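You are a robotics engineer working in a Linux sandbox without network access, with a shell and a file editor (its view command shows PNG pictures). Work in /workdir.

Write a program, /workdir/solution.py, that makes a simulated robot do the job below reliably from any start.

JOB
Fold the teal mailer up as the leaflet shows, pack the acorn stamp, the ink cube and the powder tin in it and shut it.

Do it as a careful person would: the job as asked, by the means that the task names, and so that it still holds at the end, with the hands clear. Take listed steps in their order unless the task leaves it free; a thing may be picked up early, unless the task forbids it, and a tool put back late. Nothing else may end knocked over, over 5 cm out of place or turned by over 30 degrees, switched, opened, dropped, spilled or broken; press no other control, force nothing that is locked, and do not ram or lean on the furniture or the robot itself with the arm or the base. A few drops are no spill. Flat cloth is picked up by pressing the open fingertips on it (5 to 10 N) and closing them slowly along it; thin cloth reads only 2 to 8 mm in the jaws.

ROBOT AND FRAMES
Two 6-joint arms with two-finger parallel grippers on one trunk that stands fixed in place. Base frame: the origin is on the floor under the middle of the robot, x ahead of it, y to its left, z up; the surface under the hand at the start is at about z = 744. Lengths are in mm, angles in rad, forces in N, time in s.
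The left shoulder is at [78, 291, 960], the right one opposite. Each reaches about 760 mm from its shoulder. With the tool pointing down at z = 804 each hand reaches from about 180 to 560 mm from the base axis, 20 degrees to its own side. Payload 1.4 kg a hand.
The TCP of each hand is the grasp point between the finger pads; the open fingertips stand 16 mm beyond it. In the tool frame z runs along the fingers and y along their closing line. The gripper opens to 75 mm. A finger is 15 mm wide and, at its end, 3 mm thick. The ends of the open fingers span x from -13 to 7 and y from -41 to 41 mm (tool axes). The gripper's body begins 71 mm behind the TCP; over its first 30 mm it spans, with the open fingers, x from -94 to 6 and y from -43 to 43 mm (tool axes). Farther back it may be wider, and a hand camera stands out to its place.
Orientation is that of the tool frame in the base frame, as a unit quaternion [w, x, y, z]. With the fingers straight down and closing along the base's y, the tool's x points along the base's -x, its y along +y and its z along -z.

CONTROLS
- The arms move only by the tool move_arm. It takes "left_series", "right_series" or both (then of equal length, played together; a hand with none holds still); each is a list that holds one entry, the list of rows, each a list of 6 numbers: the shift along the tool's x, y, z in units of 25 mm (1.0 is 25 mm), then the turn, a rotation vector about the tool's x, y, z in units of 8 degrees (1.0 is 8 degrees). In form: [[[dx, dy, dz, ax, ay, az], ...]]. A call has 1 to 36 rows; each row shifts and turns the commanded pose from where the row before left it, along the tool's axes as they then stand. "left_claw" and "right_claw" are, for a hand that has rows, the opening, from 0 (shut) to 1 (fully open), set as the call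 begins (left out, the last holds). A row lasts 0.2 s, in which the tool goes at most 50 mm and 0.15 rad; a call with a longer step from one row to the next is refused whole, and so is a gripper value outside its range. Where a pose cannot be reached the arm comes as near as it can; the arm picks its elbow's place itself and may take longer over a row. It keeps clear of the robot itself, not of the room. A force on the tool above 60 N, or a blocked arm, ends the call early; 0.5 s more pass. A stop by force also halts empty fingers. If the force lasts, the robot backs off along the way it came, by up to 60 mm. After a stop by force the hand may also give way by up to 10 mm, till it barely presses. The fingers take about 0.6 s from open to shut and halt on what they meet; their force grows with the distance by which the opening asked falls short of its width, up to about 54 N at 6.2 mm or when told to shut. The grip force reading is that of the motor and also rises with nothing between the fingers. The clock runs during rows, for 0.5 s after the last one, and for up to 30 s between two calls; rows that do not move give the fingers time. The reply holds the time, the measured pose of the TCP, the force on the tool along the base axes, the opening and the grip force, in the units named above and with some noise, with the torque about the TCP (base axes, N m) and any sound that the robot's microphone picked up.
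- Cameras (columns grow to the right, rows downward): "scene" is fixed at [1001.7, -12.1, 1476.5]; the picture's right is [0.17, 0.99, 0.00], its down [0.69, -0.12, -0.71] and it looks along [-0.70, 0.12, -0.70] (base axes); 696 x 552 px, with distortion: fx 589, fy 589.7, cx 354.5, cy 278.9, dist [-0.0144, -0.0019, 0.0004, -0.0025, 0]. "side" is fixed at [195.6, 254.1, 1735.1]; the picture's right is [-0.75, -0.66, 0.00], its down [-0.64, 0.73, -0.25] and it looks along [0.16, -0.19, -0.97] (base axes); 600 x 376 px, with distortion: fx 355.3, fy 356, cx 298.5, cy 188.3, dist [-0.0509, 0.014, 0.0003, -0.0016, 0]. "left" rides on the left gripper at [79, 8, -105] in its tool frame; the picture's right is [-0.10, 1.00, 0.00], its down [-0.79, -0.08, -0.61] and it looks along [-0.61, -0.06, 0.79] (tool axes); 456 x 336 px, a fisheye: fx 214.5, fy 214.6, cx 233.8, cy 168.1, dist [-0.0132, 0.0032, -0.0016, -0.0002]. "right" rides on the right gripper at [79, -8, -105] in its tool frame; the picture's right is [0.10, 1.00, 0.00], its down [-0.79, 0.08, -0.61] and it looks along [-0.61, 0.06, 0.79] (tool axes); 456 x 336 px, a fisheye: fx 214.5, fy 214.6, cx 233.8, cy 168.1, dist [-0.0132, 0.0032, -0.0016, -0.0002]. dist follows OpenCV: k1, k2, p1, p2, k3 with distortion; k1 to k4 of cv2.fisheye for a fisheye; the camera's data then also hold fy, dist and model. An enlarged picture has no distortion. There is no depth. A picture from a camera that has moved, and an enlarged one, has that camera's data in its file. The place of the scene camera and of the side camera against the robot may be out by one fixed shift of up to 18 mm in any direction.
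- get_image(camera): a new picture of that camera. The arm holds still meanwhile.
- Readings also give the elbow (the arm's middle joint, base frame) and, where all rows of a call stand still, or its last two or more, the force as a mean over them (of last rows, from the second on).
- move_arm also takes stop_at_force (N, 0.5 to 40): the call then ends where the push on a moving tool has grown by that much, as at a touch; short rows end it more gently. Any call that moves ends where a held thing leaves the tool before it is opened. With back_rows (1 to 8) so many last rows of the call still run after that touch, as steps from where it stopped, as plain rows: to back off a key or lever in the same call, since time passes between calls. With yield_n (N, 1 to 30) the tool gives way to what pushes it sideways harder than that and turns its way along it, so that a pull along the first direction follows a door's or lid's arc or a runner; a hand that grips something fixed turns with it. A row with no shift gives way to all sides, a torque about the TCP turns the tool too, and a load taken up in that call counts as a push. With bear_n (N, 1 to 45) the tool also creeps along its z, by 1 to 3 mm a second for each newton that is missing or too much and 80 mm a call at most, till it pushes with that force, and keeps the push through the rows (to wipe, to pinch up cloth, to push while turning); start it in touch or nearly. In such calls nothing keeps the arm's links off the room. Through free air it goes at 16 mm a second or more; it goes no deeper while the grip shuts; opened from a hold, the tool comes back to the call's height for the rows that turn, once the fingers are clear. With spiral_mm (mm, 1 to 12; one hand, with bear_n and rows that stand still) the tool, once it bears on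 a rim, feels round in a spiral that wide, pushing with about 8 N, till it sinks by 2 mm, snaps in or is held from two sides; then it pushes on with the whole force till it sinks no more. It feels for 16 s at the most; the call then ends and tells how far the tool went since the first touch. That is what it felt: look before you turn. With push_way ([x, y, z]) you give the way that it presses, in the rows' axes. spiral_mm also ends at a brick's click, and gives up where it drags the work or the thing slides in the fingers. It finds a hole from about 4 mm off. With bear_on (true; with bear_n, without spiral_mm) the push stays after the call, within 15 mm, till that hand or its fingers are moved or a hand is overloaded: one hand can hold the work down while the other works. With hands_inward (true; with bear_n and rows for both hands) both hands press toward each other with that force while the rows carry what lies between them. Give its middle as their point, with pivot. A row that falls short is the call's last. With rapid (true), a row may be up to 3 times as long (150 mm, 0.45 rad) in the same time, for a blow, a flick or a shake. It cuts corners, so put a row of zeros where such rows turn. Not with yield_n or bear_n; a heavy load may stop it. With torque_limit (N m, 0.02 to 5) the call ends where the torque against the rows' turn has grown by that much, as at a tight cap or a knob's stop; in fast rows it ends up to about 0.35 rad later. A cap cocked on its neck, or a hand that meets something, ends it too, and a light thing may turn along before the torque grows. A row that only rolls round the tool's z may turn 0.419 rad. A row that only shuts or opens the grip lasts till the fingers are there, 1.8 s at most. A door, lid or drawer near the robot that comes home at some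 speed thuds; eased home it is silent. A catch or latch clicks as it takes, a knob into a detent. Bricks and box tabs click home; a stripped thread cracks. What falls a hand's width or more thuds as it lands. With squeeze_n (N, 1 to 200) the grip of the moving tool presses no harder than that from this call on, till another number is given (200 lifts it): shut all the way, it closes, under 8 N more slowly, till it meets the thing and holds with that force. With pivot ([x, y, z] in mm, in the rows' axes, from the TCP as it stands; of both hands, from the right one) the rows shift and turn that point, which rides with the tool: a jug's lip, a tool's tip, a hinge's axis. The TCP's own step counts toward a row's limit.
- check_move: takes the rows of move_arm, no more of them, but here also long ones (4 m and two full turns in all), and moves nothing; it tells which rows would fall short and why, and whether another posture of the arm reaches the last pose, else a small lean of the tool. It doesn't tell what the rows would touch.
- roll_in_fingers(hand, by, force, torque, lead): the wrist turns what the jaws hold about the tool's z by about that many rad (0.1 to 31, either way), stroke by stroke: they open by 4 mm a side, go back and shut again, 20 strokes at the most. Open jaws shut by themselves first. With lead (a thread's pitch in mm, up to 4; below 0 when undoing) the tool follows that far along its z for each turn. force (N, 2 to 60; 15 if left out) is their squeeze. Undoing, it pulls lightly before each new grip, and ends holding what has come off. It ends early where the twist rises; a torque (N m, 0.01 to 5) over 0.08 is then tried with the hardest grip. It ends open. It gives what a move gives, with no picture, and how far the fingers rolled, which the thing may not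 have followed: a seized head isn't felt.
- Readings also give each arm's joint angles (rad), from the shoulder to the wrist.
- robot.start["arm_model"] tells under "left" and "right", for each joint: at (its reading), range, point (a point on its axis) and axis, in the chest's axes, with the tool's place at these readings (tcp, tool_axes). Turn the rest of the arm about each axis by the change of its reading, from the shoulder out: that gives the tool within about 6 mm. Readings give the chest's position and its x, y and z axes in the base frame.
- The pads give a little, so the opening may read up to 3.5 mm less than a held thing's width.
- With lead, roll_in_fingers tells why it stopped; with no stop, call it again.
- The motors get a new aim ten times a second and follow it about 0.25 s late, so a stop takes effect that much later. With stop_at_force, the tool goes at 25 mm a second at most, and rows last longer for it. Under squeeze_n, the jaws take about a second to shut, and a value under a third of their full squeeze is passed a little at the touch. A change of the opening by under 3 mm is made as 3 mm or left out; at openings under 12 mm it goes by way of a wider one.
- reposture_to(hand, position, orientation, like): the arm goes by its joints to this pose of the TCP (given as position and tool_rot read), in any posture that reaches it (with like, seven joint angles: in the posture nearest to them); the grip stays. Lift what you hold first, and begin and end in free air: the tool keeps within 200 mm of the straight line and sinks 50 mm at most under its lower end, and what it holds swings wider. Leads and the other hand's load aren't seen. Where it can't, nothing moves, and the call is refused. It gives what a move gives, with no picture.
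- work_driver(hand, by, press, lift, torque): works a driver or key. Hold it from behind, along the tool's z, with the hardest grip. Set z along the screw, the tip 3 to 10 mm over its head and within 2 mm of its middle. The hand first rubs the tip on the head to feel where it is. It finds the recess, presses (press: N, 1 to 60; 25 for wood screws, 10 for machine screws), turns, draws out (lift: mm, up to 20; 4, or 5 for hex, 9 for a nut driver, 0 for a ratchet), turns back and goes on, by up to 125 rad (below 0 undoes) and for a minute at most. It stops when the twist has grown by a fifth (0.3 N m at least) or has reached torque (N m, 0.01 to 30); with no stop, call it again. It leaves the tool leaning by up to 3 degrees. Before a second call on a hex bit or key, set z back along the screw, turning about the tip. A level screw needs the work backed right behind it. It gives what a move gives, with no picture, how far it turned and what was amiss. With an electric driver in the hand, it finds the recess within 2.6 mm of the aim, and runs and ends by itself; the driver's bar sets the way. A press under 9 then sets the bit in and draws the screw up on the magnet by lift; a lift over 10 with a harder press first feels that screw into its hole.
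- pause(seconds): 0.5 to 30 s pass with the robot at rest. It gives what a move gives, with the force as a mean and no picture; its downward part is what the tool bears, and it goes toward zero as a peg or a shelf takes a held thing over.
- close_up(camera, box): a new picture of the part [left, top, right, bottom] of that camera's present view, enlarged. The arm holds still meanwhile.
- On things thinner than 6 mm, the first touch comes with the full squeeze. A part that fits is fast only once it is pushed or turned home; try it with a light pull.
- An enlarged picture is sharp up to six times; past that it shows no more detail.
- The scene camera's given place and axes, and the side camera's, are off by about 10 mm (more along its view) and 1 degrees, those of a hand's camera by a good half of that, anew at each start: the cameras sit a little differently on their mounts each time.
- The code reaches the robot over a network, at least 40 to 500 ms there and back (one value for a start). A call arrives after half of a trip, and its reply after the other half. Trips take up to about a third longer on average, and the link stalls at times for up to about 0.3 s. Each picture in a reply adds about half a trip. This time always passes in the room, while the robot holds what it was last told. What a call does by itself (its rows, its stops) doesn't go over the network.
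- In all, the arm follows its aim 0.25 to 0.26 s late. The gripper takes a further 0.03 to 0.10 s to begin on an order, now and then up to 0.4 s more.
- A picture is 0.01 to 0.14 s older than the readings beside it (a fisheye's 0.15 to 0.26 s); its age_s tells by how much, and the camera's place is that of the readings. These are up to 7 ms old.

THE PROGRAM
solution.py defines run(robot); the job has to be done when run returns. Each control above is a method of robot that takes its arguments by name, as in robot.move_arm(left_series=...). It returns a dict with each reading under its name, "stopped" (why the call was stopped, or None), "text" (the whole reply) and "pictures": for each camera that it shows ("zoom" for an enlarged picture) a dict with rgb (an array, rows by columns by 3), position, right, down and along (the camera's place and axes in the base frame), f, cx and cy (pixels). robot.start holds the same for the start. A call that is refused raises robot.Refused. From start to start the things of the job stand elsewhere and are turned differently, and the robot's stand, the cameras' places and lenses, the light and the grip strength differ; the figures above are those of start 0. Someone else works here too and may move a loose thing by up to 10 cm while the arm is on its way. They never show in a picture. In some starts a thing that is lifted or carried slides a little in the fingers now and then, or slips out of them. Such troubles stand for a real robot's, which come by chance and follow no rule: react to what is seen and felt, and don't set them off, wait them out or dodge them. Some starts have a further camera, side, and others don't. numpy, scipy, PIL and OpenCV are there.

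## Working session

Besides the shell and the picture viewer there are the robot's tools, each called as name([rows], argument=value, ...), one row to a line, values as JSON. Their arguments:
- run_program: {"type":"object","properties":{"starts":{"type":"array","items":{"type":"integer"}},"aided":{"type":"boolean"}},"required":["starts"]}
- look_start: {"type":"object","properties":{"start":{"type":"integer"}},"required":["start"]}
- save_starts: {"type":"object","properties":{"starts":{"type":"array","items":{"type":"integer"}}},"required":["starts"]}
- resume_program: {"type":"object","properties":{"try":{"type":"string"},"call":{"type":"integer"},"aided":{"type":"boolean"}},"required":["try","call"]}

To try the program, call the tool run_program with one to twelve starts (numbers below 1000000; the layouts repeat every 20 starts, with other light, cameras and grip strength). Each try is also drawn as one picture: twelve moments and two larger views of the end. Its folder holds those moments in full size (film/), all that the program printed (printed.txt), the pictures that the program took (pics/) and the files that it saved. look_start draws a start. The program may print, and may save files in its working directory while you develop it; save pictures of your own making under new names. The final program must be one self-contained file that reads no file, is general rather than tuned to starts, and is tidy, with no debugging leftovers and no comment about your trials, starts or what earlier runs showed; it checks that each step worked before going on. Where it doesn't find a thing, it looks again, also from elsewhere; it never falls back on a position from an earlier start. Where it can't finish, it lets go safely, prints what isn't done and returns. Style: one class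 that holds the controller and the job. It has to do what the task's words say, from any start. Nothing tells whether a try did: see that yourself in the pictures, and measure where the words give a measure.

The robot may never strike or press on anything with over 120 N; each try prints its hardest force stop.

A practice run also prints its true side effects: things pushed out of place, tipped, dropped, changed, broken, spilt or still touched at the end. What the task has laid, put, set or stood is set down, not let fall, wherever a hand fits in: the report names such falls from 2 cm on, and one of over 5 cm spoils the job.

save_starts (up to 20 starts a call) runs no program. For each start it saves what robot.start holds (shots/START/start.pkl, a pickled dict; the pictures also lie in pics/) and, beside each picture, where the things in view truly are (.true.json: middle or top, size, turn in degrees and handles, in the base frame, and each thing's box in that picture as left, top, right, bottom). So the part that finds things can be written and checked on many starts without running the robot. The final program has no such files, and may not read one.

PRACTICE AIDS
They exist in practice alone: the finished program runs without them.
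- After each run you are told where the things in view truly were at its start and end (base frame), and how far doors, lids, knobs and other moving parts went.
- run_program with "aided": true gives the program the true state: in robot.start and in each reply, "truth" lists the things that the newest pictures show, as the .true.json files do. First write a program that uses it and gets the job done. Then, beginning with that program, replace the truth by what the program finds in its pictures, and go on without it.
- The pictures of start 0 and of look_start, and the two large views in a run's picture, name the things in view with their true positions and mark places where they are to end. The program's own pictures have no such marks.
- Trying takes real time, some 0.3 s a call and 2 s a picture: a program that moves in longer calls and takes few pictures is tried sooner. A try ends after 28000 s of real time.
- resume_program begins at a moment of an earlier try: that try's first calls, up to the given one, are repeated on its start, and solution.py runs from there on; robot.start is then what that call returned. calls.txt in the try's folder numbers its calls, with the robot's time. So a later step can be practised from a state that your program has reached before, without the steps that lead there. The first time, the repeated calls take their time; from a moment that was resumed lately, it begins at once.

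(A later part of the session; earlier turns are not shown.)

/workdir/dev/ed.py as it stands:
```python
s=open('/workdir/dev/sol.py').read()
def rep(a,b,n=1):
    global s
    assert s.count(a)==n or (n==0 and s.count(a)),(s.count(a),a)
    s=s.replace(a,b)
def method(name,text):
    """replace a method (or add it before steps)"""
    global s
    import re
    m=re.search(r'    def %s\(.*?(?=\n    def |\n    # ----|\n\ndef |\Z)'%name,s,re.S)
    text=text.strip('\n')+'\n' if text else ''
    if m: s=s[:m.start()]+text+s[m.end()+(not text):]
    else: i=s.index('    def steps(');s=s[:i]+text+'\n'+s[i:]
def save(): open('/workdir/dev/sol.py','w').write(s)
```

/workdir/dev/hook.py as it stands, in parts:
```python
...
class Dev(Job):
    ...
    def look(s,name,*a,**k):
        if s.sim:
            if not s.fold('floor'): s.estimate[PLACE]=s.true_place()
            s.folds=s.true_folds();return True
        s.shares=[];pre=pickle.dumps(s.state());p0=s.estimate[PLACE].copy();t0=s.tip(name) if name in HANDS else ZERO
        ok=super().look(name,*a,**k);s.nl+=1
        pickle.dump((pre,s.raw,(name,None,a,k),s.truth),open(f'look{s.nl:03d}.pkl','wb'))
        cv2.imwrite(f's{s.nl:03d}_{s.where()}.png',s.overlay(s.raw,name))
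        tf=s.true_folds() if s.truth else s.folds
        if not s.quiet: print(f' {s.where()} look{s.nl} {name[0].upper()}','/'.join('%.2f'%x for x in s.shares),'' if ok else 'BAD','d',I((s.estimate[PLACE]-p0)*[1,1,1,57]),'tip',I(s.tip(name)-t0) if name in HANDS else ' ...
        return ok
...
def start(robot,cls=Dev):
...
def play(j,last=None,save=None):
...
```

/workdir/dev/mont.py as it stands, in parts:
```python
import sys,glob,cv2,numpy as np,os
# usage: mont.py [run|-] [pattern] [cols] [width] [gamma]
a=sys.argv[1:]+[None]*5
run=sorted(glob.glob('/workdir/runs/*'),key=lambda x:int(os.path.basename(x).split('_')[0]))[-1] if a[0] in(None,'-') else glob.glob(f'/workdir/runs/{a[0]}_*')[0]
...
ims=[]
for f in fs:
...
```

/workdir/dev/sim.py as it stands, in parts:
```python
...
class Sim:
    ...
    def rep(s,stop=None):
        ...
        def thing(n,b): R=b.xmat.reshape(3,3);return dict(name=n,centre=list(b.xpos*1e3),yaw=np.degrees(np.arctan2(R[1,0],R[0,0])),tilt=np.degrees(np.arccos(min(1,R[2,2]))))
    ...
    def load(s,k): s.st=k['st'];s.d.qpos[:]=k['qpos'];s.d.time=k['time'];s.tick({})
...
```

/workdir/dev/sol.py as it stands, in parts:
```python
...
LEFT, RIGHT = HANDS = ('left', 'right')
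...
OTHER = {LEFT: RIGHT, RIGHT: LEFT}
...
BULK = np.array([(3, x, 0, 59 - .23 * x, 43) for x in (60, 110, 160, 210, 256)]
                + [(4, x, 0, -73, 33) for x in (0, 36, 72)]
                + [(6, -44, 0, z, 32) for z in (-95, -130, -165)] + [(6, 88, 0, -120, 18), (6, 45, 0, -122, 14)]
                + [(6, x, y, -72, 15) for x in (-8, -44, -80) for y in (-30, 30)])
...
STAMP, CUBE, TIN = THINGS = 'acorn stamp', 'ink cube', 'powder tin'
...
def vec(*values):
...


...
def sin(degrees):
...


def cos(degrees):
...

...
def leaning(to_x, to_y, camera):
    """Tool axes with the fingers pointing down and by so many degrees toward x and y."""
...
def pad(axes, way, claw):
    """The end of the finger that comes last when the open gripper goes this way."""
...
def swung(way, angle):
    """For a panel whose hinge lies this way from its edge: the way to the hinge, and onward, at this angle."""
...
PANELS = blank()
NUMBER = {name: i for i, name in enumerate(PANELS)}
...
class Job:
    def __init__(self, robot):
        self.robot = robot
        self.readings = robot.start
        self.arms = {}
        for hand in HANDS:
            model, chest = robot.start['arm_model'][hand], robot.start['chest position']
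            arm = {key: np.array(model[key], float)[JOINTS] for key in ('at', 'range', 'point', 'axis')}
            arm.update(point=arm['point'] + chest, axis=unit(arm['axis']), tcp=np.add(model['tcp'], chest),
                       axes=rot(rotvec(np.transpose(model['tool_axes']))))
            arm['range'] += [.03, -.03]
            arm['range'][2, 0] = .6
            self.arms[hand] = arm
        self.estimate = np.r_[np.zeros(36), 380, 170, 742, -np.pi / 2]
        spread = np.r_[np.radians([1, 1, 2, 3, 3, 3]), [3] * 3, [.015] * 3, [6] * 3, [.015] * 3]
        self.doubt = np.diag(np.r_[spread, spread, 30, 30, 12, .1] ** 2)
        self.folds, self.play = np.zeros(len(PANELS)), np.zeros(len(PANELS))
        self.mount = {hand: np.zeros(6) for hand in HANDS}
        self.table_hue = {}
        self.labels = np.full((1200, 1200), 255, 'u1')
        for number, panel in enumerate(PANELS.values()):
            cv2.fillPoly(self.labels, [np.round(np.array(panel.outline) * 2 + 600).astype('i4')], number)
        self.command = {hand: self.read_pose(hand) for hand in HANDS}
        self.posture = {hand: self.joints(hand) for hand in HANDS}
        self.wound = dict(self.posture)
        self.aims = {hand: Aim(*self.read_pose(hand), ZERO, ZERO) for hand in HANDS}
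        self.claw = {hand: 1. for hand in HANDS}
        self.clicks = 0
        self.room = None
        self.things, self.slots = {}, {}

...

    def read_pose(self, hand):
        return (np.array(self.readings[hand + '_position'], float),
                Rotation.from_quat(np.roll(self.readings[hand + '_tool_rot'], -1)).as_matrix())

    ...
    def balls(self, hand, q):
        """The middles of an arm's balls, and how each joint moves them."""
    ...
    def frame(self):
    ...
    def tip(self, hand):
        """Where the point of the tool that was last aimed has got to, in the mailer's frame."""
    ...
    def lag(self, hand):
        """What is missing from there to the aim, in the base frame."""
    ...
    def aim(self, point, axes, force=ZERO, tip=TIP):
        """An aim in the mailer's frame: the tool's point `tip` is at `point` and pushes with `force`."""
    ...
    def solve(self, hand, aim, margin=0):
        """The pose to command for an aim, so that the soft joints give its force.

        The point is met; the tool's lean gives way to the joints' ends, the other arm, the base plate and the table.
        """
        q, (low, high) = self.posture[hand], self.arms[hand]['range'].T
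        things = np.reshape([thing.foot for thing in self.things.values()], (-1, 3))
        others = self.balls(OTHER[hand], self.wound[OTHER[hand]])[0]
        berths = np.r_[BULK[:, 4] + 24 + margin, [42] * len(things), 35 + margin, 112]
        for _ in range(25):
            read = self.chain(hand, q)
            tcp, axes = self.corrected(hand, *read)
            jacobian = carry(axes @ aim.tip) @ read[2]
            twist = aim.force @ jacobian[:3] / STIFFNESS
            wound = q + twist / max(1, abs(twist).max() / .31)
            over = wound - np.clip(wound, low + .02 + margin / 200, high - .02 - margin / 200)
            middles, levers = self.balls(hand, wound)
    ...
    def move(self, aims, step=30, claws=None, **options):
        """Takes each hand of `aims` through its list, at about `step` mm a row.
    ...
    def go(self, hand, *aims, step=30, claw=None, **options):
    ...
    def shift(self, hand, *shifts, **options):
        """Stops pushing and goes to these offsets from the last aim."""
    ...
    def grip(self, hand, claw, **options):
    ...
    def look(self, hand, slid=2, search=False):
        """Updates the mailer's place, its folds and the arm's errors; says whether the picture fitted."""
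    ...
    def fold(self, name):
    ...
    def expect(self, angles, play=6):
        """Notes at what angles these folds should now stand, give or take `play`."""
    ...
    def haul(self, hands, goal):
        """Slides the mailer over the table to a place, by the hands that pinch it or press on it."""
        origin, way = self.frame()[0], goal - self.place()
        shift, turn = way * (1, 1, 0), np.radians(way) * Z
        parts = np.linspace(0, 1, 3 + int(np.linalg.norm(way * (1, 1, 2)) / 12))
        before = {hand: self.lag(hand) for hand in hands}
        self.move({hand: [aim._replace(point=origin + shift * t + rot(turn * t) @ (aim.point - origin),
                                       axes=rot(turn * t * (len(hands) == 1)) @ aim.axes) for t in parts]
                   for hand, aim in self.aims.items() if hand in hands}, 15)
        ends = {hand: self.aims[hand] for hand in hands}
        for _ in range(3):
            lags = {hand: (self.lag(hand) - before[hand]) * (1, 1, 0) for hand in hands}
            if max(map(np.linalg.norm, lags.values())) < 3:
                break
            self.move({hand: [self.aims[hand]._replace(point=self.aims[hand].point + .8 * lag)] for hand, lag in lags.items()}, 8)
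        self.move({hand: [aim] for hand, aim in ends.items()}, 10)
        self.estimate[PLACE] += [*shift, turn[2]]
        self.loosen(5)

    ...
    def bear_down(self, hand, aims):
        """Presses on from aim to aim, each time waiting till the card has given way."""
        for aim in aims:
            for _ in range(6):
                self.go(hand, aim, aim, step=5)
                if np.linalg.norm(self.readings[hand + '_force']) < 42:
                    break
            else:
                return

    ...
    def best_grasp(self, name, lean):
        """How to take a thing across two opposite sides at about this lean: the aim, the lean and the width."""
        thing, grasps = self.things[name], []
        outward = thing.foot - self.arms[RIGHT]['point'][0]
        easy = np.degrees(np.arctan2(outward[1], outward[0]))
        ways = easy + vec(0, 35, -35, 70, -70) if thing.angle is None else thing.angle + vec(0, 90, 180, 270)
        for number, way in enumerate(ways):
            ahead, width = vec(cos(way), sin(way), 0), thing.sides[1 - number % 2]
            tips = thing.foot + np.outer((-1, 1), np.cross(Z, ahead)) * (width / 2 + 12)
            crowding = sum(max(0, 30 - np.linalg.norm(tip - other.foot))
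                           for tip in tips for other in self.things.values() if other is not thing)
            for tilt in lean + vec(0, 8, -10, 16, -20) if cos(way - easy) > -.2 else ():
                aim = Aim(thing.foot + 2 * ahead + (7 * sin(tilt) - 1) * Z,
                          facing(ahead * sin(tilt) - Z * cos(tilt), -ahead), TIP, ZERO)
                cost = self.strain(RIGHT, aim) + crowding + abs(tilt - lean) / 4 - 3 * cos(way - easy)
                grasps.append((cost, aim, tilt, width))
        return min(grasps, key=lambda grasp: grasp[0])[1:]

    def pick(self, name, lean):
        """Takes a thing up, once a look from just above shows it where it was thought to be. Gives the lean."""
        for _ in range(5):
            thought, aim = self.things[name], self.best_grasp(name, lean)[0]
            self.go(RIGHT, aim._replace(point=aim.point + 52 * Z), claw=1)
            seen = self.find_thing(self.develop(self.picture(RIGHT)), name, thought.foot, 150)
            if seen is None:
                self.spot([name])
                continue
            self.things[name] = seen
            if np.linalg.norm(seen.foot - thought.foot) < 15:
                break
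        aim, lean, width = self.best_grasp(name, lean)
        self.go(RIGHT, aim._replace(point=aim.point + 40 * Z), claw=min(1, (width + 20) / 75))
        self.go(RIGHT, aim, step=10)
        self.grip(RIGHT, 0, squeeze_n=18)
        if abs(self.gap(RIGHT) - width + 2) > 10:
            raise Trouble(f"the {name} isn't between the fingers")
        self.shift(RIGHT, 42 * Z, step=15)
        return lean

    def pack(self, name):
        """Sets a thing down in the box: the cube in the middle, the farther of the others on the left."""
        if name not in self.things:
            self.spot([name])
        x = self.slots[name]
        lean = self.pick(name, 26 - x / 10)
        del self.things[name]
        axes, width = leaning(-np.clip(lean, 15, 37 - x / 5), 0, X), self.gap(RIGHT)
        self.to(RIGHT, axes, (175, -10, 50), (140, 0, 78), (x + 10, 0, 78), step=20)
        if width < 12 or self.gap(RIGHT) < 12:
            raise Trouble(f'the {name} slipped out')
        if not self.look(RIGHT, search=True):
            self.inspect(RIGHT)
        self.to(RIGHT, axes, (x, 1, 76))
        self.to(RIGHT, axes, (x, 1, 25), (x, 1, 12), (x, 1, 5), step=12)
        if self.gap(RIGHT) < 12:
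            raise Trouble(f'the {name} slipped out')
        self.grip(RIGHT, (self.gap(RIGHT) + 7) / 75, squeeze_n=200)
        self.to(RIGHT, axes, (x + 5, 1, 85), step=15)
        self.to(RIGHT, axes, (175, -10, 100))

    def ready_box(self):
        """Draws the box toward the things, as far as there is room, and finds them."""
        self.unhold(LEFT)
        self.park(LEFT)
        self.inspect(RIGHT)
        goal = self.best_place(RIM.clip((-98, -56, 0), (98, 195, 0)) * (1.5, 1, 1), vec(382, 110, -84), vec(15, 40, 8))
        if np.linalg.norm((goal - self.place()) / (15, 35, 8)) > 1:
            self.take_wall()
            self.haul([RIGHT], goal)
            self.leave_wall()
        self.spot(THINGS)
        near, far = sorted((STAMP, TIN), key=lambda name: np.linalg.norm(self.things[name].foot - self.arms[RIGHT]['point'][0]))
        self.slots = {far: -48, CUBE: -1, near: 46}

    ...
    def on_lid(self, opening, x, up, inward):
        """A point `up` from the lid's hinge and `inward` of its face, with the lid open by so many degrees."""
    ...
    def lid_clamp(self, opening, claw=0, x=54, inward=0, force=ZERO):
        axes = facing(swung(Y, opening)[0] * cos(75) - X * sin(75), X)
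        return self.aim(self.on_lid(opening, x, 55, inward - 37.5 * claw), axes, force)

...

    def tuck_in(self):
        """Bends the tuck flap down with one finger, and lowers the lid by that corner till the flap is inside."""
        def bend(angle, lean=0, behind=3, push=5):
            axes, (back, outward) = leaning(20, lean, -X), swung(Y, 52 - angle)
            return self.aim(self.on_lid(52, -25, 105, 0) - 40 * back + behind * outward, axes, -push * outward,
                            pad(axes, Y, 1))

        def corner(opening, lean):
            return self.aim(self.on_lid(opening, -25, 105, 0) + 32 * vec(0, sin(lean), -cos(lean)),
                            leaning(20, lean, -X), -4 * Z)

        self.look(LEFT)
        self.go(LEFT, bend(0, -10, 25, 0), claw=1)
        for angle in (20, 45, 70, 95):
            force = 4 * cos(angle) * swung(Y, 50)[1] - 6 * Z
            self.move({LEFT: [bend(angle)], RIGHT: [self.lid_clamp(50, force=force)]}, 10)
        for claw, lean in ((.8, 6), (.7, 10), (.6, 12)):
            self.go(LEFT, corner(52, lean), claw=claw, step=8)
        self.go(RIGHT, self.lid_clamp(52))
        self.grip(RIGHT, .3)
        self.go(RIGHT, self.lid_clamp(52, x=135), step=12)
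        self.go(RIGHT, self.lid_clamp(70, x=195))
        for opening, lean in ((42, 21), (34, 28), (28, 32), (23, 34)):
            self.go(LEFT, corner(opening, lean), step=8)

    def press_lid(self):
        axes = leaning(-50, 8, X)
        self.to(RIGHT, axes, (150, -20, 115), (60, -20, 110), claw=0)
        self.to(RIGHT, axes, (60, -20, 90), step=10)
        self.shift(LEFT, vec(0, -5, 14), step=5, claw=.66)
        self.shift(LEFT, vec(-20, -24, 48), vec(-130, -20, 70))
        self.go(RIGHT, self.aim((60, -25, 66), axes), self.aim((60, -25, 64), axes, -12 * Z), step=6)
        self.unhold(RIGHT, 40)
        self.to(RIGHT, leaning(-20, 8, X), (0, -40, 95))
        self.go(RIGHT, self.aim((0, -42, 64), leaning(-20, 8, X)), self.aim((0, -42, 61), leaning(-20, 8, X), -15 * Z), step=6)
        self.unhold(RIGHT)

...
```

```bash
cd /workdir/dev && python - <<'E'
from ed import *
rep("""        others = self.balls(OTHER[hand], self.wound[OTHER[hand]])[0]
        berths = np.r_[BULK[:, 4] + 24 + margin, [42]""","""        others = np.vstack([self.balls(OTHER[hand], self.wound[OTHER[hand]])[0], self.arms[hand]['point'][1]])
        berths = np.r_[BULK[:, 4] + 24 + margin, 75 + margin, [42]""")
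rep("""        for _ in range(3):
            lags = {hand: (self.lag(hand) - before[hand]) * (1, 1, 0) for hand in hands}
            if max(map(np.linalg.norm, lags.values())) < 3:
                break
""","""        for _ in range(3):
            lags = {hand: (self.lag(hand, ends[hand]) - before[hand]) * (1, 1, 0) for hand in hands}
            if max(map(np.linalg.norm, lags.values())) < 3 or max(map(self.load, hands)) > 22:
                break
""")
rep("before = {hand: self.lag(hand) for hand in hands}","before = {hand: self.lag(hand, self.aims[hand]) for hand in hands}")
method('lag','''    def lag(self, hand, aim):
        """What is missing from there to an aim, in the base frame."""
        origin, turn = self.frame()
        return aim.point - origin - turn @ self.tip(hand)
''')
rep("""    def read_pose(self, hand):""","""    def load(self, hand):
        return np.linalg.norm(self.readings[hand + '_force'])

    def read_pose(self, hand):""")
rep("if np.linalg.norm(self.readings[hand + '_force']) < 42:","if self.load(hand) < 42:")
rep("self.on_lid(opening, x, 55, inward - 37.5 * claw)","self.on_lid(opening, x, 70, inward - 37.5 * claw)")
method('tuck_in','''    def tuck_in(self):
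        """Bends the tuck flap down with one finger, and lowers the lid by that corner till the flap is inside."""
        def bend(angle, lean=0, behind=3, push=6):
            axes, (back, outward) = leaning(20, lean, -X), swung(Y, 52 - angle)
            return self.aim(self.on_lid(52, -25, 105, 0) - 35 * back + behind * outward, axes,
                            -push * (Z + .25 * outward * Y), pad(axes, Y, 1))

        def corner(opening, lean):
            return self.aim(self.on_lid(opening, -25, 105, 0) + 32 * vec(0, sin(lean), -cos(lean)),
                            leaning(20, lean, -X), -4 * Z)

        self.go(RIGHT, self.lid_clamp(52, force=-7 * Z), step=8)
        self.look(LEFT, 5)
        self.go(LEFT, bend(0, -10, 25, 0), claw=1)
        self.go(LEFT, bend(0, push=2), *map(bend, (10, 30, 50, 75, 95)), step=10)
        self.expect({'tuck': 80})
        self.look(LEFT, 5)
        for claw, lean in ((.8, 6), (.7, 10), (.6, 12)):
            self.go(LEFT, corner(52, lean), claw=claw, step=8)
        for opening, lean in ((44, 19), (36, 26), (29, 31), (23, 34)):
            self.expect({'tuck': 108})
            self.look(LEFT, 5)
            self.move({LEFT: [corner(opening, lean)], RIGHT: [self.lid_clamp(opening + 2, force=-3 * Z)]}, 8)
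            self.expect({'lid': 90 - opening})
        self.look(LEFT, 5)
        self.go(RIGHT, self.lid_clamp(24))
        self.grip(RIGHT, .25)
        self.go(RIGHT, self.lid_clamp(24, x=135), step=12)
        self.go(RIGHT, self.lid_clamp(60, x=195))
''')
rep("""        self.shift(LEFT, vec(-20, -24, 48), vec(-130, -20, 70))
""","""        self.shift(LEFT, vec(-20, -24, 48), vec(-180, 0, 80))
""")
rep("""grasps.append((cost, aim, tilt, width))""","""grasps.append((cost, aim, tilt, width, thing.sides[number % 2]))""")
rep("""How to take a thing across two opposite sides at about this lean: the aim, the lean and the width.""","""How to take a thing across two opposite sides at about this lean: aim, lean, width and length.""")
rep("""Gives the lean.""","""Gives lean and length.""")
rep("aim, lean, width = self.best_grasp(name, lean)","aim, lean, width, length = self.best_grasp(name, lean)")
rep("""        return lean

""","""        return lean, length

""")
rep("""        x = self.slots[name]
        lean = self.pick(name, 26 - x / 10)
""","""        lean, self.lengths[name] = self.pick(name, 31 - 5 * self.row.index(name))
        left, right = -73 + self.lengths[self.row[0]], 68 - self.lengths[self.row[2]]
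        x = ((left - 73) / 2, (left + right) / 2, (right + 68) / 2)[self.row.index(name)] - 3.5
""")
rep("self.slots = {far: -48, CUBE: -1, near: 46}","self.row = [far, CUBE, near]")
rep("self.things, self.slots = {}, {}","self.things, self.row, self.lengths = {}, list(THINGS), dict.fromkeys(THINGS, 46)")
save()
E
sed -n '/^if __name__/,$p' sim.py; MU=.25 ./s -f 14 | sed -n '/== 19/,$p' | cut -c1-165
```

```text
if __name__=='__main__':
    import argparse,importlib
    a=argparse.ArgumentParser();a.add_argument('-p',default='374,121,-84');a.add_argument('-f',type=int,default=0);a.add_argument('-t',type=int);a.add_argument('-m',default='hook');a=a.parse_args()
    import hook;mod=importlib.import_module(a.m);D='/workdir/runs/0_sim';os.makedirs(D,exist_ok=True);os.chdir(D)
    for f in glob.glob('s*'): os.remove(f)
    r=Sim(*map(float,a.p.split(',')));t0=time.time()
    if a.f: k,d=pickle.load(open(f'k_{a.p}_{a.f-1}.pkl','rb'));r.load(k);r.start=r.rep();j=hook.revive(d,r,mod.Dev)
    else: j=hook.start(r,mod.Dev)
    hook.play(j,a.t,lambda i:pickle.dump((r.dump(),j.state()),open(f'k_{a.p}_{i}.pkl','wb')))
    print('real',round(time.time()-t0))
== 19 fold the right wing, from call 267
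 1267 R 116 66 126 e 1 -10 -2 F 3 5 -1 g60 L -68 50 122 e 0 -4 -2 F 1 0 21 g4 | rlw=8 X=367 Y=137 yaw=-87 {Lpad+/l:15 Rpad+/rlw:3 Lfin-/tf:0}
 1267 R 112 56 126 e 1 -10 -2 F 6 5 -1 g60 L -69 48 122 e -1 -6 -2 F 0 0 21 g4 | l=0 rlw=19 X=364
 1267 R 100 46 126 e -1 -11 -2 F 6 4 -2 g60 L -70 49 122 e -2 -5 -2 F -1 0 22 g4 | rlw=54 X=366
 1267 R 87 45 127 e -1 -7 -1 F 6 2 -1 g60 L -70 50 122 e -2 -4 -2 F -2 2 22 g4 | rlw=83 X=368 {Lfin-/tf:0}
 1267 R 76 50 128 e 0 -3 0 F 7 -1 0 g60 L -71 51 122 e -3 -3 -2 F -2 2 22 g5 | l=-2 rlw=105 yaw=-85
 1267 R 63 64 129 e 1 3 1 F 7 -3 1 g60 L -72 52 122 e -4 -2 -2 F -2 4 23 g5 | rlw=137 X=373 yaw=-82
 1267 R 57 71 129 e 3 6 1 F 7 -5 1 g45 L -72 54 122 e -4 0 -2 F -1 5 23 g4 | rlw=157 X=376 yaw=-80 {Lfin-/tf:0}
 1270 R 57 52 127 e 3 -5 -1 F 5 1 1 g23 | rlw=151 X=374 yaw=-82 {Lfin+/tf:0}
 1270 R 56 52 127 e 2 -2 -1 F 3 1 0 g4 | rlw=179 X=371 Ay=-2 {Rpad+/rlw:19 Rpad-/l:9 Rpad-/rlw:6 Rpad+/l:7 Rfin+/l:7 Rfin-/l:7 Rfin+/tf:3 Rfin-/tf:3 Rfin+/rlw:8 Rfin
   fw=86 bw=92 l=-3 lfe=90 lbe=90 low=90 lwt=82 liw=98 rlw=179 rfe=90 rbe=90 row=90 rwt=82 riw=98 X=370 Y=137 Z=737 yaw=-83 Ax=40 Ay=-2 Az=11 Ix=-7 Iz=11 Px=-53 Pz=1
== 20 fold the left wing, from call 283
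 1289 L -76 16 117 e 1 -3 1 F -8 1 0 g0 | l=-5 llw=123 X=355 Y=134 {Lfin-/llw:1 Lpad-/llw:6 Lpad+/llw:5}
 1292 L -74 6 107 e 2 1 2 F -8 2 1 g0 R 58 29 124 e 4 -7 -2 F 11 1 17 g4 | bw=88 l=15 llw=128 X=357 Y=136
 1292 L -75 -3 95 e 2 2 2 F -7 3 -2 g0 R 57 18 117 e 3 -3 -2 F 8 1 12 g4 | bw=84 l=34 llw=126 Y=138
 1292 L -74 -9 82 e 2 1 3 F -8 0 3 g0 R 56 6 109 e 2 -3 -2 F 7 0 12 g4 | l=46
 1294 L -130 5 94 e 0 0 -1 F 4 1 -3 g0 | llw=87 Y=141 {liw/llw:1}
 1295 L -140 -4 199 e 0 1 -1 F -1 0 -1 g0 | X=359
   fw=86 bw=85 l=45 llw=87 lfe=90 lbe=90 low=90 lwt=82 liw=98 rlw=179 rfe=90 rbe=90 row=90 rwt=82 riw=98 X=359 Y=141 Z=737 yaw=-83 Ax=40 Ay=-2 Az=12 Ix=-7 Iz=11 Px=-
== 21 tuck the flap in, from call 292
 1308 R 54 8 111 e 0 -3 -2 F 0 -2 6 g4 | l=43
 1311 L -25 -42 123 e 0 -4 4 F 0 -3 13 g75 | bw=88 tf=78 X=361 yaw=-81 {Rfin+/tf:44 Lpad-/tf:13}
 1315 L -27 -10 113 e -2 -3 4 F -3 1 17 g60 | l=47 tf=92 X=363 Z=739
 1315 L -27 -11 112 e -2 -6 3 F -2 1 17 g52 | bw=85 l=49 tf=95
 1315 L -27 -7 112 e -2 -3 2 F -2 0 14 g46 | bw=83 tf=103 yaw=-83 {Lpad+/l:21 Rpad+/tf:21}
 1319 L -28 -12 103 e -3 -1 3 F -2 -1 16 g45 R 58 12 105 e 4 7 -4 F 1 3 -3 g5 | l=59 X=361 Z=741 yaw=-85 tilt=2 At=3 It=3 Pt=2
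 1319 L -26 -15 94 e -1 2 3 F -2 -2 14 g46 R 61 8 101 e 7 9 -1 F 0 4 -2 g5 GIVE 3 6 | l=64 X=363 Y=137 yaw=-87 Pz=8
 1319 L -28 -14 89 e -3 7 7 F -4 -4 17 g46 R 57 11 105 e 3 17 11 F 1 3 -4 g5 GIVE 3 10 | l=72 X=370 Y=130 Z=749 tilt=7 Az=16 At=7 It=7 Pz=4 Pt=7 {Rpad-/l:49}
 1319 L -28 -15 82 e -3 10 9 F -4 -5 18 g46 R 56 10 102 e 2 19 14 F -1 2 0 g6 GIVE 0 13 | bw=81 l=77 rlw=176 X=379 Y=124 Ax=38 Ix=-9 Iz=9
 1322 R 53 6 102 e -1 16 16 F -2 1 0 g5 GIVE 0 13 | bw=83 l=74 X=384 Y=120 yaw=-85 {Rfin-/l:1}
 1323 R 58 -7 81 e 4 3 -6 F 1 0 -1 g19 GIVE 0 13 | fw=82 bw=92 l=69 tf=98 rlw=146 Y=126 Z=742 yaw=-88 tilt=3 Az=13 At=3 It=3 Pz=8 Pt=3 {fw/tf:0}
 1324 R 135 -10 86 e 0 0 0 F -2 0 -2 g19 GIVE 0 13 | rlw=88 X=382 Z=737 tilt=0 Ax=40 Az=11 At=0 It=0 Pz=10 Pt=0 {riw/rlw:0}
 1325 GIVE 2 8 | 
   fw=81 bw=92 l=70 tf=97 llw=87 lfe=90 lbe=90 low=90 lwt=82 liw=98 rlw=88 rfe=90 rbe=90 row=90 rwt=82 riw=98 X=382 Y=127 Z=737 yaw=-87 Ax=40 Az=11 Ix=-8 Iz=10 Px=-5
== 22 press the lid shut, from call 307
 1330 R 60 -20 91 e 0 0 1 F 1 0 2 g0 |  {Rpad-/l:1}
 1331 L -31 -37 86 e 0 0 0 F -1 2 -2 g50 | X=380 Y=130 {Lpad-/fw:2}
 1333 R 64 -27 61 e 4 -2 -3 F 2 -1 13 g2 | l=91 tf=89 Y=124 {Rpad-/l:8 riw/rlw:0 Rpad+/l:5 floor/tf:4}
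 1336 R 5 -45 57 e 5 -3 -4 F 0 0 13 g2 |  {Rpad-/l:8 floor/tf:5 Rpad+/l:5}
   fw=81 bw=91 l=90 tf=89 llw=87 lfe=90 lbe=90 low=90 lwt=82 liw=98 rlw=88 rfe=90 rbe=90 row=90 rwt=82 riw=98 X=380 Y=125 Z=737 yaw=-86 Ax=40 Az=11 Ix=-8 Iz=11 Px=-5
OK to 22 call 319 clock 553.9
real 47
```

```bash
cd /workdir/dev; python - <<'E'
from ed import *
rep("self.on_lid(opening, x, 70, inward - 37.5 * claw)","self.on_lid(opening, x, 55, inward - 37.5 * claw)")
rep("""        for opening, lean in ((44, 19), (36, 26), (29, 31), (23, 34)):
            self.expect({'tuck': 108})
            self.look(LEFT, 5)
            self.move({LEFT: [corner(opening, lean)], RIGHT: [self.lid_clamp(opening + 2, force=-3 * Z)]}, 8)
            self.expect({'lid': 90 - opening})
        self.look(LEFT, 5)
        self.go(RIGHT, self.lid_clamp(24))
        self.grip(RIGHT, .25)
        self.go(RIGHT, self.lid_clamp(24, x=135), step=12)
        self.go(RIGHT, self.lid_clamp(60, x=195))
""","""        self.go(RIGHT, self.lid_clamp(52))
        self.grip(RIGHT, .3)
        self.go(RIGHT, self.lid_clamp(52, x=135), step=12)
        self.go(RIGHT, self.lid_clamp(70, x=195))
        self.expect({'right wing': 100})
        for opening, lean in ((42, 21), (34, 28), (28, 32), (23, 34)):
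            self.expect({'tuck': 108})
            self.look(LEFT, 5)
            self.go(LEFT, corner(opening, lean), step=8)
            self.expect({'lid': 90 - opening})
        self.look(LEFT, 5)
""")
save()
E
MU=.25 ./s -f 19 | sed -n '/== 21/,$p' | cut -c1-165; ls ../runs/068_start46/ck* ../runs/068_start51/ck* | tr '\n' ' ' | sed 's#../runs/068_start##g'; grep "^== 1[4-9]" ../runs/068_start{46,51}/out.txt
```

```text
== 21 tuck the flap in, from call 292
 1308 R 54 18 99 e 0 -2 -3 F 0 -2 6 g4 | l=45
 1311 L -25 -37 120 e 0 1 1 F 1 -2 8 g75 | tf=85 X=359 {Lpad-/tf:7}
 1315 L -25 -9 110 e 0 -2 1 F -1 2 7 g60 | tf=95 X=362 {Lpad+/l:1}
 1315 L -25 -7 109 e 0 -2 0 F 0 2 6 g53 | bw=85 tf=103 {Lpad+/l:9}
 1315 L -25 -4 110 e 0 0 0 F 0 2 6 g45 | tf=111
 1316 R 59 26 98 e 5 6 -3 F 3 2 -3 g4 | Y=142
 1317 R 59 20 92 e 5 0 -9 F 3 0 -2 g23 | bw=88 l=42 rlw=141 X=365 Y=146
 1318 R 134 21 101 e -1 1 0 F -2 0 -2 g22 | bw=91 l=40 tf=109 rlw=89 X=368 Y=141
 1324 L -26 -17 96 e -1 -4 -2 F 0 2 4 g46 | l=50 tf=107 X=375
 1324 L -26 -22 86 e -1 -4 -2 F -1 0 5 g46 | l=58 X=382 Y=143
 1324 L -26 -24 79 e -1 -3 -1 F -2 0 6 g46 | l=63 X=388
 1324 L -26 -27 71 e -1 -2 -1 F -2 -1 7 g46 | l=69 tf=103 X=395 Y=145
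   fw=86 bw=92 l=69 tf=103 llw=87 lfe=90 lbe=90 low=90 lwt=82 liw=98 rlw=89 rfe=90 rbe=90 row=90 rwt=82 riw=98 X=395 Y=145 Z=737 yaw=-84 Ax=41 Az=11 Ix=-7 Iz=11 Px=-
== 22 press the lid shut, from call 307
 1331 R 61 -20 90 e 1 0 0 F 1 0 1 g0 | tf=101 {Lpad-/fw:0}
 1332 L -25 -37 86 e -1 -1 0 F 3 0 -1 g50 | fw=81 tf=96 {fw/tf:2 Rpad-/l:2}
 1334 R 63 -26 61 e 3 -1 -3 F 1 -1 13 g2 | l=91 tf=89 Y=141 {Rpad-/l:8 Rpad+/l:5 floor/tf:4}
 1337 R 5 -45 57 e 5 -3 -4 F 0 0 13 g2 |  {Rpad+/l:5 Rpad-/l:8 floor/tf:5}
   fw=81 bw=92 l=90 tf=89 llw=87 lfe=90 lbe=90 low=90 lwt=82 liw=98 rlw=89 rfe=90 rbe=90 row=90 rwt=82 riw=98 X=395 Y=142 Z=737 yaw=-85 Ax=41 Az=11 Ix=-7 Iz=11 Px=-5
OK to 22 call 319 clock 554.1
real 29
46/ck_119_247.1.pkl 46/ck_145_296.3.pkl 46/ck_172_358.9.pkl 46/ck_199_419.8.pkl 46/ck_208_439.1.pkl 46/ck_225_478.1.pkl 46/ck_233_499.4.pkl 46/ck_249_527.1.pkl 46/ck_272_579.4.pkl 46/ck_280_600.9.pkl 46/ck_28_49.5.pkl 46/ck_296_630.2.pkl 46/ck_315_662.9.pkl 46/ck_329_691.3.pkl 46/ck_343_722.2.pkl 46/ck_357_755.3.pkl 46/ck_376_793.8.pkl 46/ck_393_822.9.pkl 46/ck_403_846.8.pkl 46/ck_421_875.5.pkl 46/ck_433_900.5.pkl 46/ck_58_105.2.pkl 46/ck_89_183.4.pkl 51/ck_125_209.0.pkl 51/ck_146_243.0.pkl 51/ck_173_293.2.pkl 51/ck_200_344.4.pkl 51/ck_209_360.5.pkl 51/ck_226_392.0.pkl 51/ck_234_410.4.pkl 51/ck_250_432.3.pkl 51/ck_273_475.6.pkl 51/ck_281_493.7.pkl 51/ck_28_35.1.pkl 51/ck_297_516.3.pkl 51/ck_313_539.5.pkl 51/ck_327_563.6.pkl 51/ck_341_587.0.pkl 51/ck_355_611.2.pkl 51/ck_374_641.1.pkl 51/ck_391_663.5.pkl 51/ck_401_682.9.pkl 51/ck_420_705.6.pkl 51/ck_435_728.1.pkl 51/ck_64_90.1.pkl 51/ck_98_159.2.pkl ../runs/068_start46/out.txt:== 14 find the things, from call 296
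../runs/068_start46/out.txt:== 15 pack the acorn stamp, from call 315
../runs/068_start46/out.txt:== 16 pack the ink cube, from call 329
../runs/068_start46/out.txt:== 17 pack the powder tin, from call 343
../runs/068_start46/out.txt:== 18 raise the lid, from call 357
../runs/068_start46/out.txt:== 19 fold the right wing, from call 376
../runs/068_start51/out.txt:== 14 find the things, from call 297
../runs/068_start51/out.txt:== 15 pack the acorn stamp, from call 313
../runs/068_start51/out.txt:== 16 pack the ink cube, from call 327
../runs/068_start51/out.txt:== 17 pack the powder tin, from call 341
../runs/068_start51/out.txt:== 18 raise the lid, from call 355
../runs/068_start51/out.txt:== 19 fold the right wing, from call 374
```

```bash
cd /workdir/dev && cat > exp.py <<'E'
from hook import *
def run(robot):
    j=start(robot)
    if getattr(j,'slots',0): j.row=sorted(j.slots,key=j.slots.get)
    play(j)
E
python - <<'E'
import re
s=open('hook.py').read()
s=s.replace("for n in PANELS if abs(s.fold(n)-tf[NUMBER[n]])>3.5 or not s.truth and s.play[NUMBER[n]]]","for n in PANELS if abs(s.fold(n)-tf[NUMBER[n]])>(3.5 if s.play[NUMBER[n]] else 9) or not s.truth and s.play[NUMBER[n]]]")
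open('hook.py','w').write(s)
E
```

```text
(no output)
```

resume_program(try="068_start46", call=315, aided=true)

```text
start 46: the program ran to its end; ended at 901 s after 122 calls; force stops 0; side effects: none; picture: runs/069_start46/film.png
truly, at the start (base frame, mm): teal mailer middle [382.0, 157.0, 745.0], turned -80.0 degrees; acorn stamp middle [527.0, -157.0, 762.0], turned 38.0 degrees; teal mailer inside top [386.0, 157.0, 746.0], turned -80.0 degrees; ink cube middle [573.0, -222.0, 761.0], turned 24.0 degrees; powder tin middle [609.0, -293.0, 760.0], turned 42.0 degrees; teal mailer front wall middle [301.0, 143.0, 745.0], turned to 0.0 degrees (shut 90.0, open 0.0); teal mailer right front ear middle [321.0, 29.0, 745.0], turned to -0.0 degrees (shut 90.0, open 0.0); teal mailer right outer wall middle [403.0, 33.0, 745.0], turned to -0.0 degrees (shut 90.0, open 0.0); teal mailer left front ear middle [282.0, 258.0, 745.0], turned to -0.0 degrees (shut 90.0, open 0.0); teal mailer right wall top middle [408.0, 1.0, 745.0], turned to 0.0 degrees (shut 90.0, open 0.0); teal mailer right inner wall middle [414.0, -30.0, 745.0], turned to 0.0 degrees (shut 90.0, open 0.0); teal mailer left outer wall middle [362.0, 280.0, 745.0], turned to -0.0 degrees (shut 90.0, open 0.0); teal mailer back wall middle [464.0, 170.0, 745.0], turned to -0.0 degrees (shut 90.0, open 0.0); teal mailer right back ear middle [482.0, 56.0, 745.0], turned to 0.0 degrees (shut 90.0, open 0.0); teal mailer left wall top middle [356.0, 312.0, 745.0], turned to 0.0 degrees (shut 90.0, open 0.0); teal mailer left inner wall middle [351.0, 343.0, 745.0], turned to 0.0 degrees (shut 90.0, open 0.0)
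truly, at the end (base frame, mm): teal mailer middle [389.0, 110.0, 745.0], turned -89.0 degrees; acorn stamp middle [394.0, 65.0, 756.0], turned 91.0 degrees; teal mailer inside top [393.0, 110.0, 746.0], turned -89.0 degrees; ink cube middle [389.0, 112.0, 755.0], turned 91.0 degrees; powder tin middle [387.0, 159.0, 755.0], turned 135.0 degrees; teal mailer lid middle [389.0, 110.0, 801.0], turned to 91.4 degrees (shut 90.0, open 0.0); teal mailer front wall middle [335.0, 109.0, 774.0], turned to 89.3 degrees (shut 90.0, open 0.0); teal mailer tuck flap middle [338.0, 109.0, 773.0], turned to 88.1 degrees (shut 90.0, open 0.0); teal mailer right wall top middle [391.0, 18.0, 803.0], turned to 94.7 degrees (shut 90.0, open 0.0); teal mailer left wall top middle [387.0, 203.0, 803.0], turned to 94.7 degrees (shut 90.0, open 0.0); teal mailer right lid wing middle [391.0, 31.0, 780.0], turned to 103.3 degrees (shut 90.0, open 0.0); teal mailer right front ear middle [360.0, 17.0, 773.0], turned to 89.5 degrees (shut 90.0, open 0.0); teal mailer right inner wall middle [391.0, 21.0, 774.0], turned to 85.5 degrees (shut 90.0, open 0.0); teal mailer left lid wing middle [388.0, 195.0, 780.0], turned to 88.2 degrees (shut 90.0, open 0.0); teal mailer back wall middle [442.0, 111.0, 774.0], turned to 91.1 degrees (shut 90.0, open 0.0); teal mailer right outer wall middle [391.0, 14.0, 774.0], turned to 89.6 degrees (shut 90.0, open 0.0)
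truly, parts that move: teal mailer front wall turns from 90 (shut) to 0 (open) degrees: 0 at the start, 0 to 162.2 on the way, 89.3 at the end; teal mailer right front ear turns from 90 (shut) to 0 (open) degrees: -0 at the start, -78.9 to 169.7 on the way, 89.5 at the end; teal mailer right outer wall turns from 90 (shut) to 0 (open) degrees: -0 at the start, -0 to 90.4 on the way, 89.6 at the end; teal mailer left front ear turns from 90 (shut) to 0 (open) degrees: -0 at the start, -78.9 to 170.1 on the way, 89.5 at the end; teal mailer right wall top turns from 90 (shut) to 0 (open) degrees: 0 at the start, 0 to 152.9 on the way, 94.7 at the end; teal mailer right inner wall turns from 90 (shut) to 0 (open) degrees: 0 at the start, 0 to 110.5 on the way, 85.5 at the end; teal mailer left outer wall turns from 90 (shut) to 0 (open) degrees: -0 at the start, -0 to 90.1 on the way, 89.6 at the end; teal mailer back wall turns from 90 (shut) to 0 (open) degrees: -0 at the start, -0 to 162.4 on the way, 91.1 at the end
   fw=89 rfe=90 row=90 lfe=90 rwt=95 riw=86 low=90 bw=91 rbe=90 lwt=95 liw=85 lbe=90 l=91 llw=88 rlw=103 tf=88 X=389 Y=110 Z=745 yaw=-89 Ax=45 Ay=4 Az=11 Ix=-2 Iz=10 Px=-49 Pz=10
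OK to 22 call 437 clock 900.5
```

```bash
cd /workdir && W=150 dev/o 069_start46 20; python dev/mont.py 069 's*_13[0-9][0-9]' 4 400
```

```text
== 20 fold the left wing, from call 393
 1287 look59 L 0.87  d -3 0 0 1 tip 1 5 0 l=1(-3)
 1289#397 L -68 14 119 F -2 3 -1 g0 | l=-7 llw=133 X=363 Y=110 yaw=-81
 1292#398 L -65 1 111 F -1 0 0 g0 R 56 20 106 e 2 -20 -6 F 4 -2 17 g6 | l=9 llw=138 X=365
 1292#399 L -65 -9 99 F -1 3 -2 g0 R 54 13 102 e 0 -15 -4 F 0 0 11 g6 | l=25 llw=135 X=371 Y=115
 1292#400 L -64 -16 85 F -1 1 2 g0 R 54 8 96 e 0 -11 -4 F 0 1 9 g6 | l=37 llw=132 X=377 yaw=-83
 1294#401 L -132 3 93 F 0 0 -2 g0 | llw=87
   fw=90 rfe=90 row=90 lfe=90 rwt=95 riw=86 low=90 bw=91 rbe=90 lwt=95 liw=85 lbe=90 l=37 llw=87 rlw=172 X=378 Y=115 Z=745 yaw=-83 Ax=45 Ay=4 Az=11 Iz
== 21 tuck the flap in, from call 403
 1308#404 R 55 15 98 F 0 -1 4 g6 | X=382 Y=117
 1309 look60 L 0.86  d 0 -1 0 -3 tip 0 -7 0 l=40(36)
 1311#407 L -28 -37 117 F -1 -2 6 g75 | tf=95
 1313 look61 L 0.69  d -1 1 0 1 tip 0 1 0
 1315#409 L -27 -11 107 F 1 2 5 g60 | tf=100 X=387 yaw=-85 Py=0
 1315#410 L -27 -8 106 F 0 2 3 g51 | tf=111 X=385
 1315#411 L -28 -6 107 F 1 1 3 g44 | tf=118
 1317#413 R 56 18 100 F 0 0 0 g22 | rlw=163 yaw=-87
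 1318#414 R 136 21 102 F 0 1 -1 g22 | rlw=123
 1323 look62 L 0.53  d 2 -1 0 -2 tip -1 -3 0 l=43(38) t=109(118) rw=100(122)
 1324#417 L -27 -14 96 F 1 2 3 g44 | l=48 rlw=117 tf=116 X=388 Y=115
 1323 look63 L 0.61  d 1 -2 0 -1 tip -1 -2 0 l=53(48) t=106(116) rw=100(116)
 1324#419 L -28 -20 85 F 1 1 3 g44 | l=58 rlw=104 X=390 Y=113
 1323 look64 L 0.56  d 1 -1 0 0 tip -1 -2 0
 1324#421 L -28 -25 78 F -1 1 4 g44 | l=64 tf=113
 1323 look65 L 0.59  d 1 -1 0 0 tip -1 -1 0 t=106(113)
 1324#423 L -28 -26 71 F -2 0 8 g44 | l=70 X=393 Y=110 Ix=-2
 1326 look66 L 0.68  d 1 -1 0 -1 tip 0 -1 0 t=104(112)
   fw=90 rfe=90 row=90 lfe=90 rwt=95 riw=86 low=90 bw=91 rbe=90 lwt=95 liw=85 lbe=90 l=70 llw=88 rlw=103 tf=112 X=393 Y=110 Z=745 yaw=-88 Ax=45 Ay=3 A
== 22 press the lid shut, from call 425
 1332#428 L -26 -33 84 F 0 3 0 g49 | l=68 tf=102 X=390
 1334#430 R 68 -34 56 F 1 0 13 g0 | l=92 tf=88 Py=-2
 1335#431 R 61 -26 65 F -1 2 0 g0 | l=90
 1337#434 R 12 -51 53 F 2 -2 14 g0 | l=92 X=387 Y=108
 1338#435 R 2 -41 61 F -5 3 -1 g0 | X=389 Y=110
   fw=89 rfe=90 row=90 lfe=90 rwt=95 riw=86 low=90 bw=91 rbe=90 lwt=95 liw=85 lbe=90 l=91 llw=88 rlw=103 tf=88 X=389 Y=110 Z=745 yaw=-89 Ax=45 Ay=4 Az
OK to 22 call 437 clock 900.5
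/workdir/runs/069_start46 7
```

View /workdir/v/a.png

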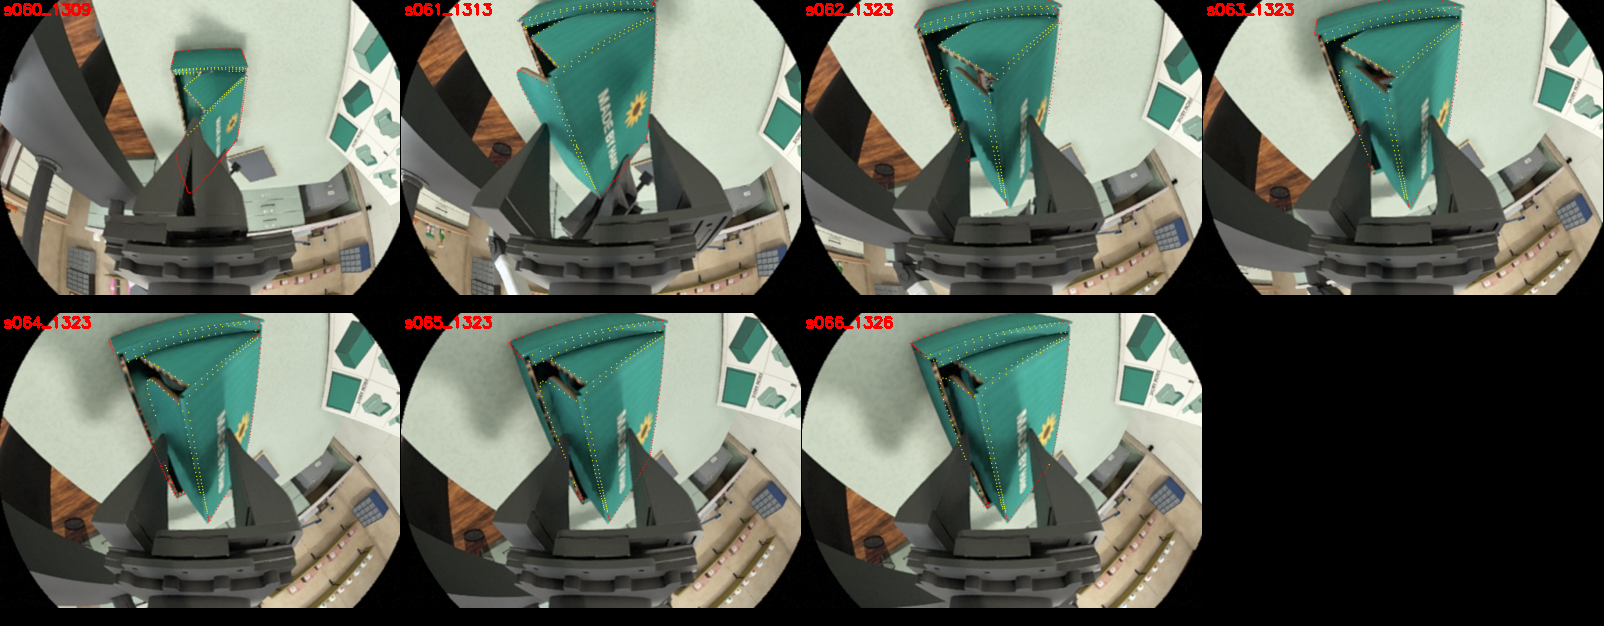

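```bash
cd /workdir; cp dev/sol.py dev/sol_69.py; printf 'from hook import *\ndef run(robot): play(start(robot))\n' > dev/exp.py
```

```text
(no output)
```

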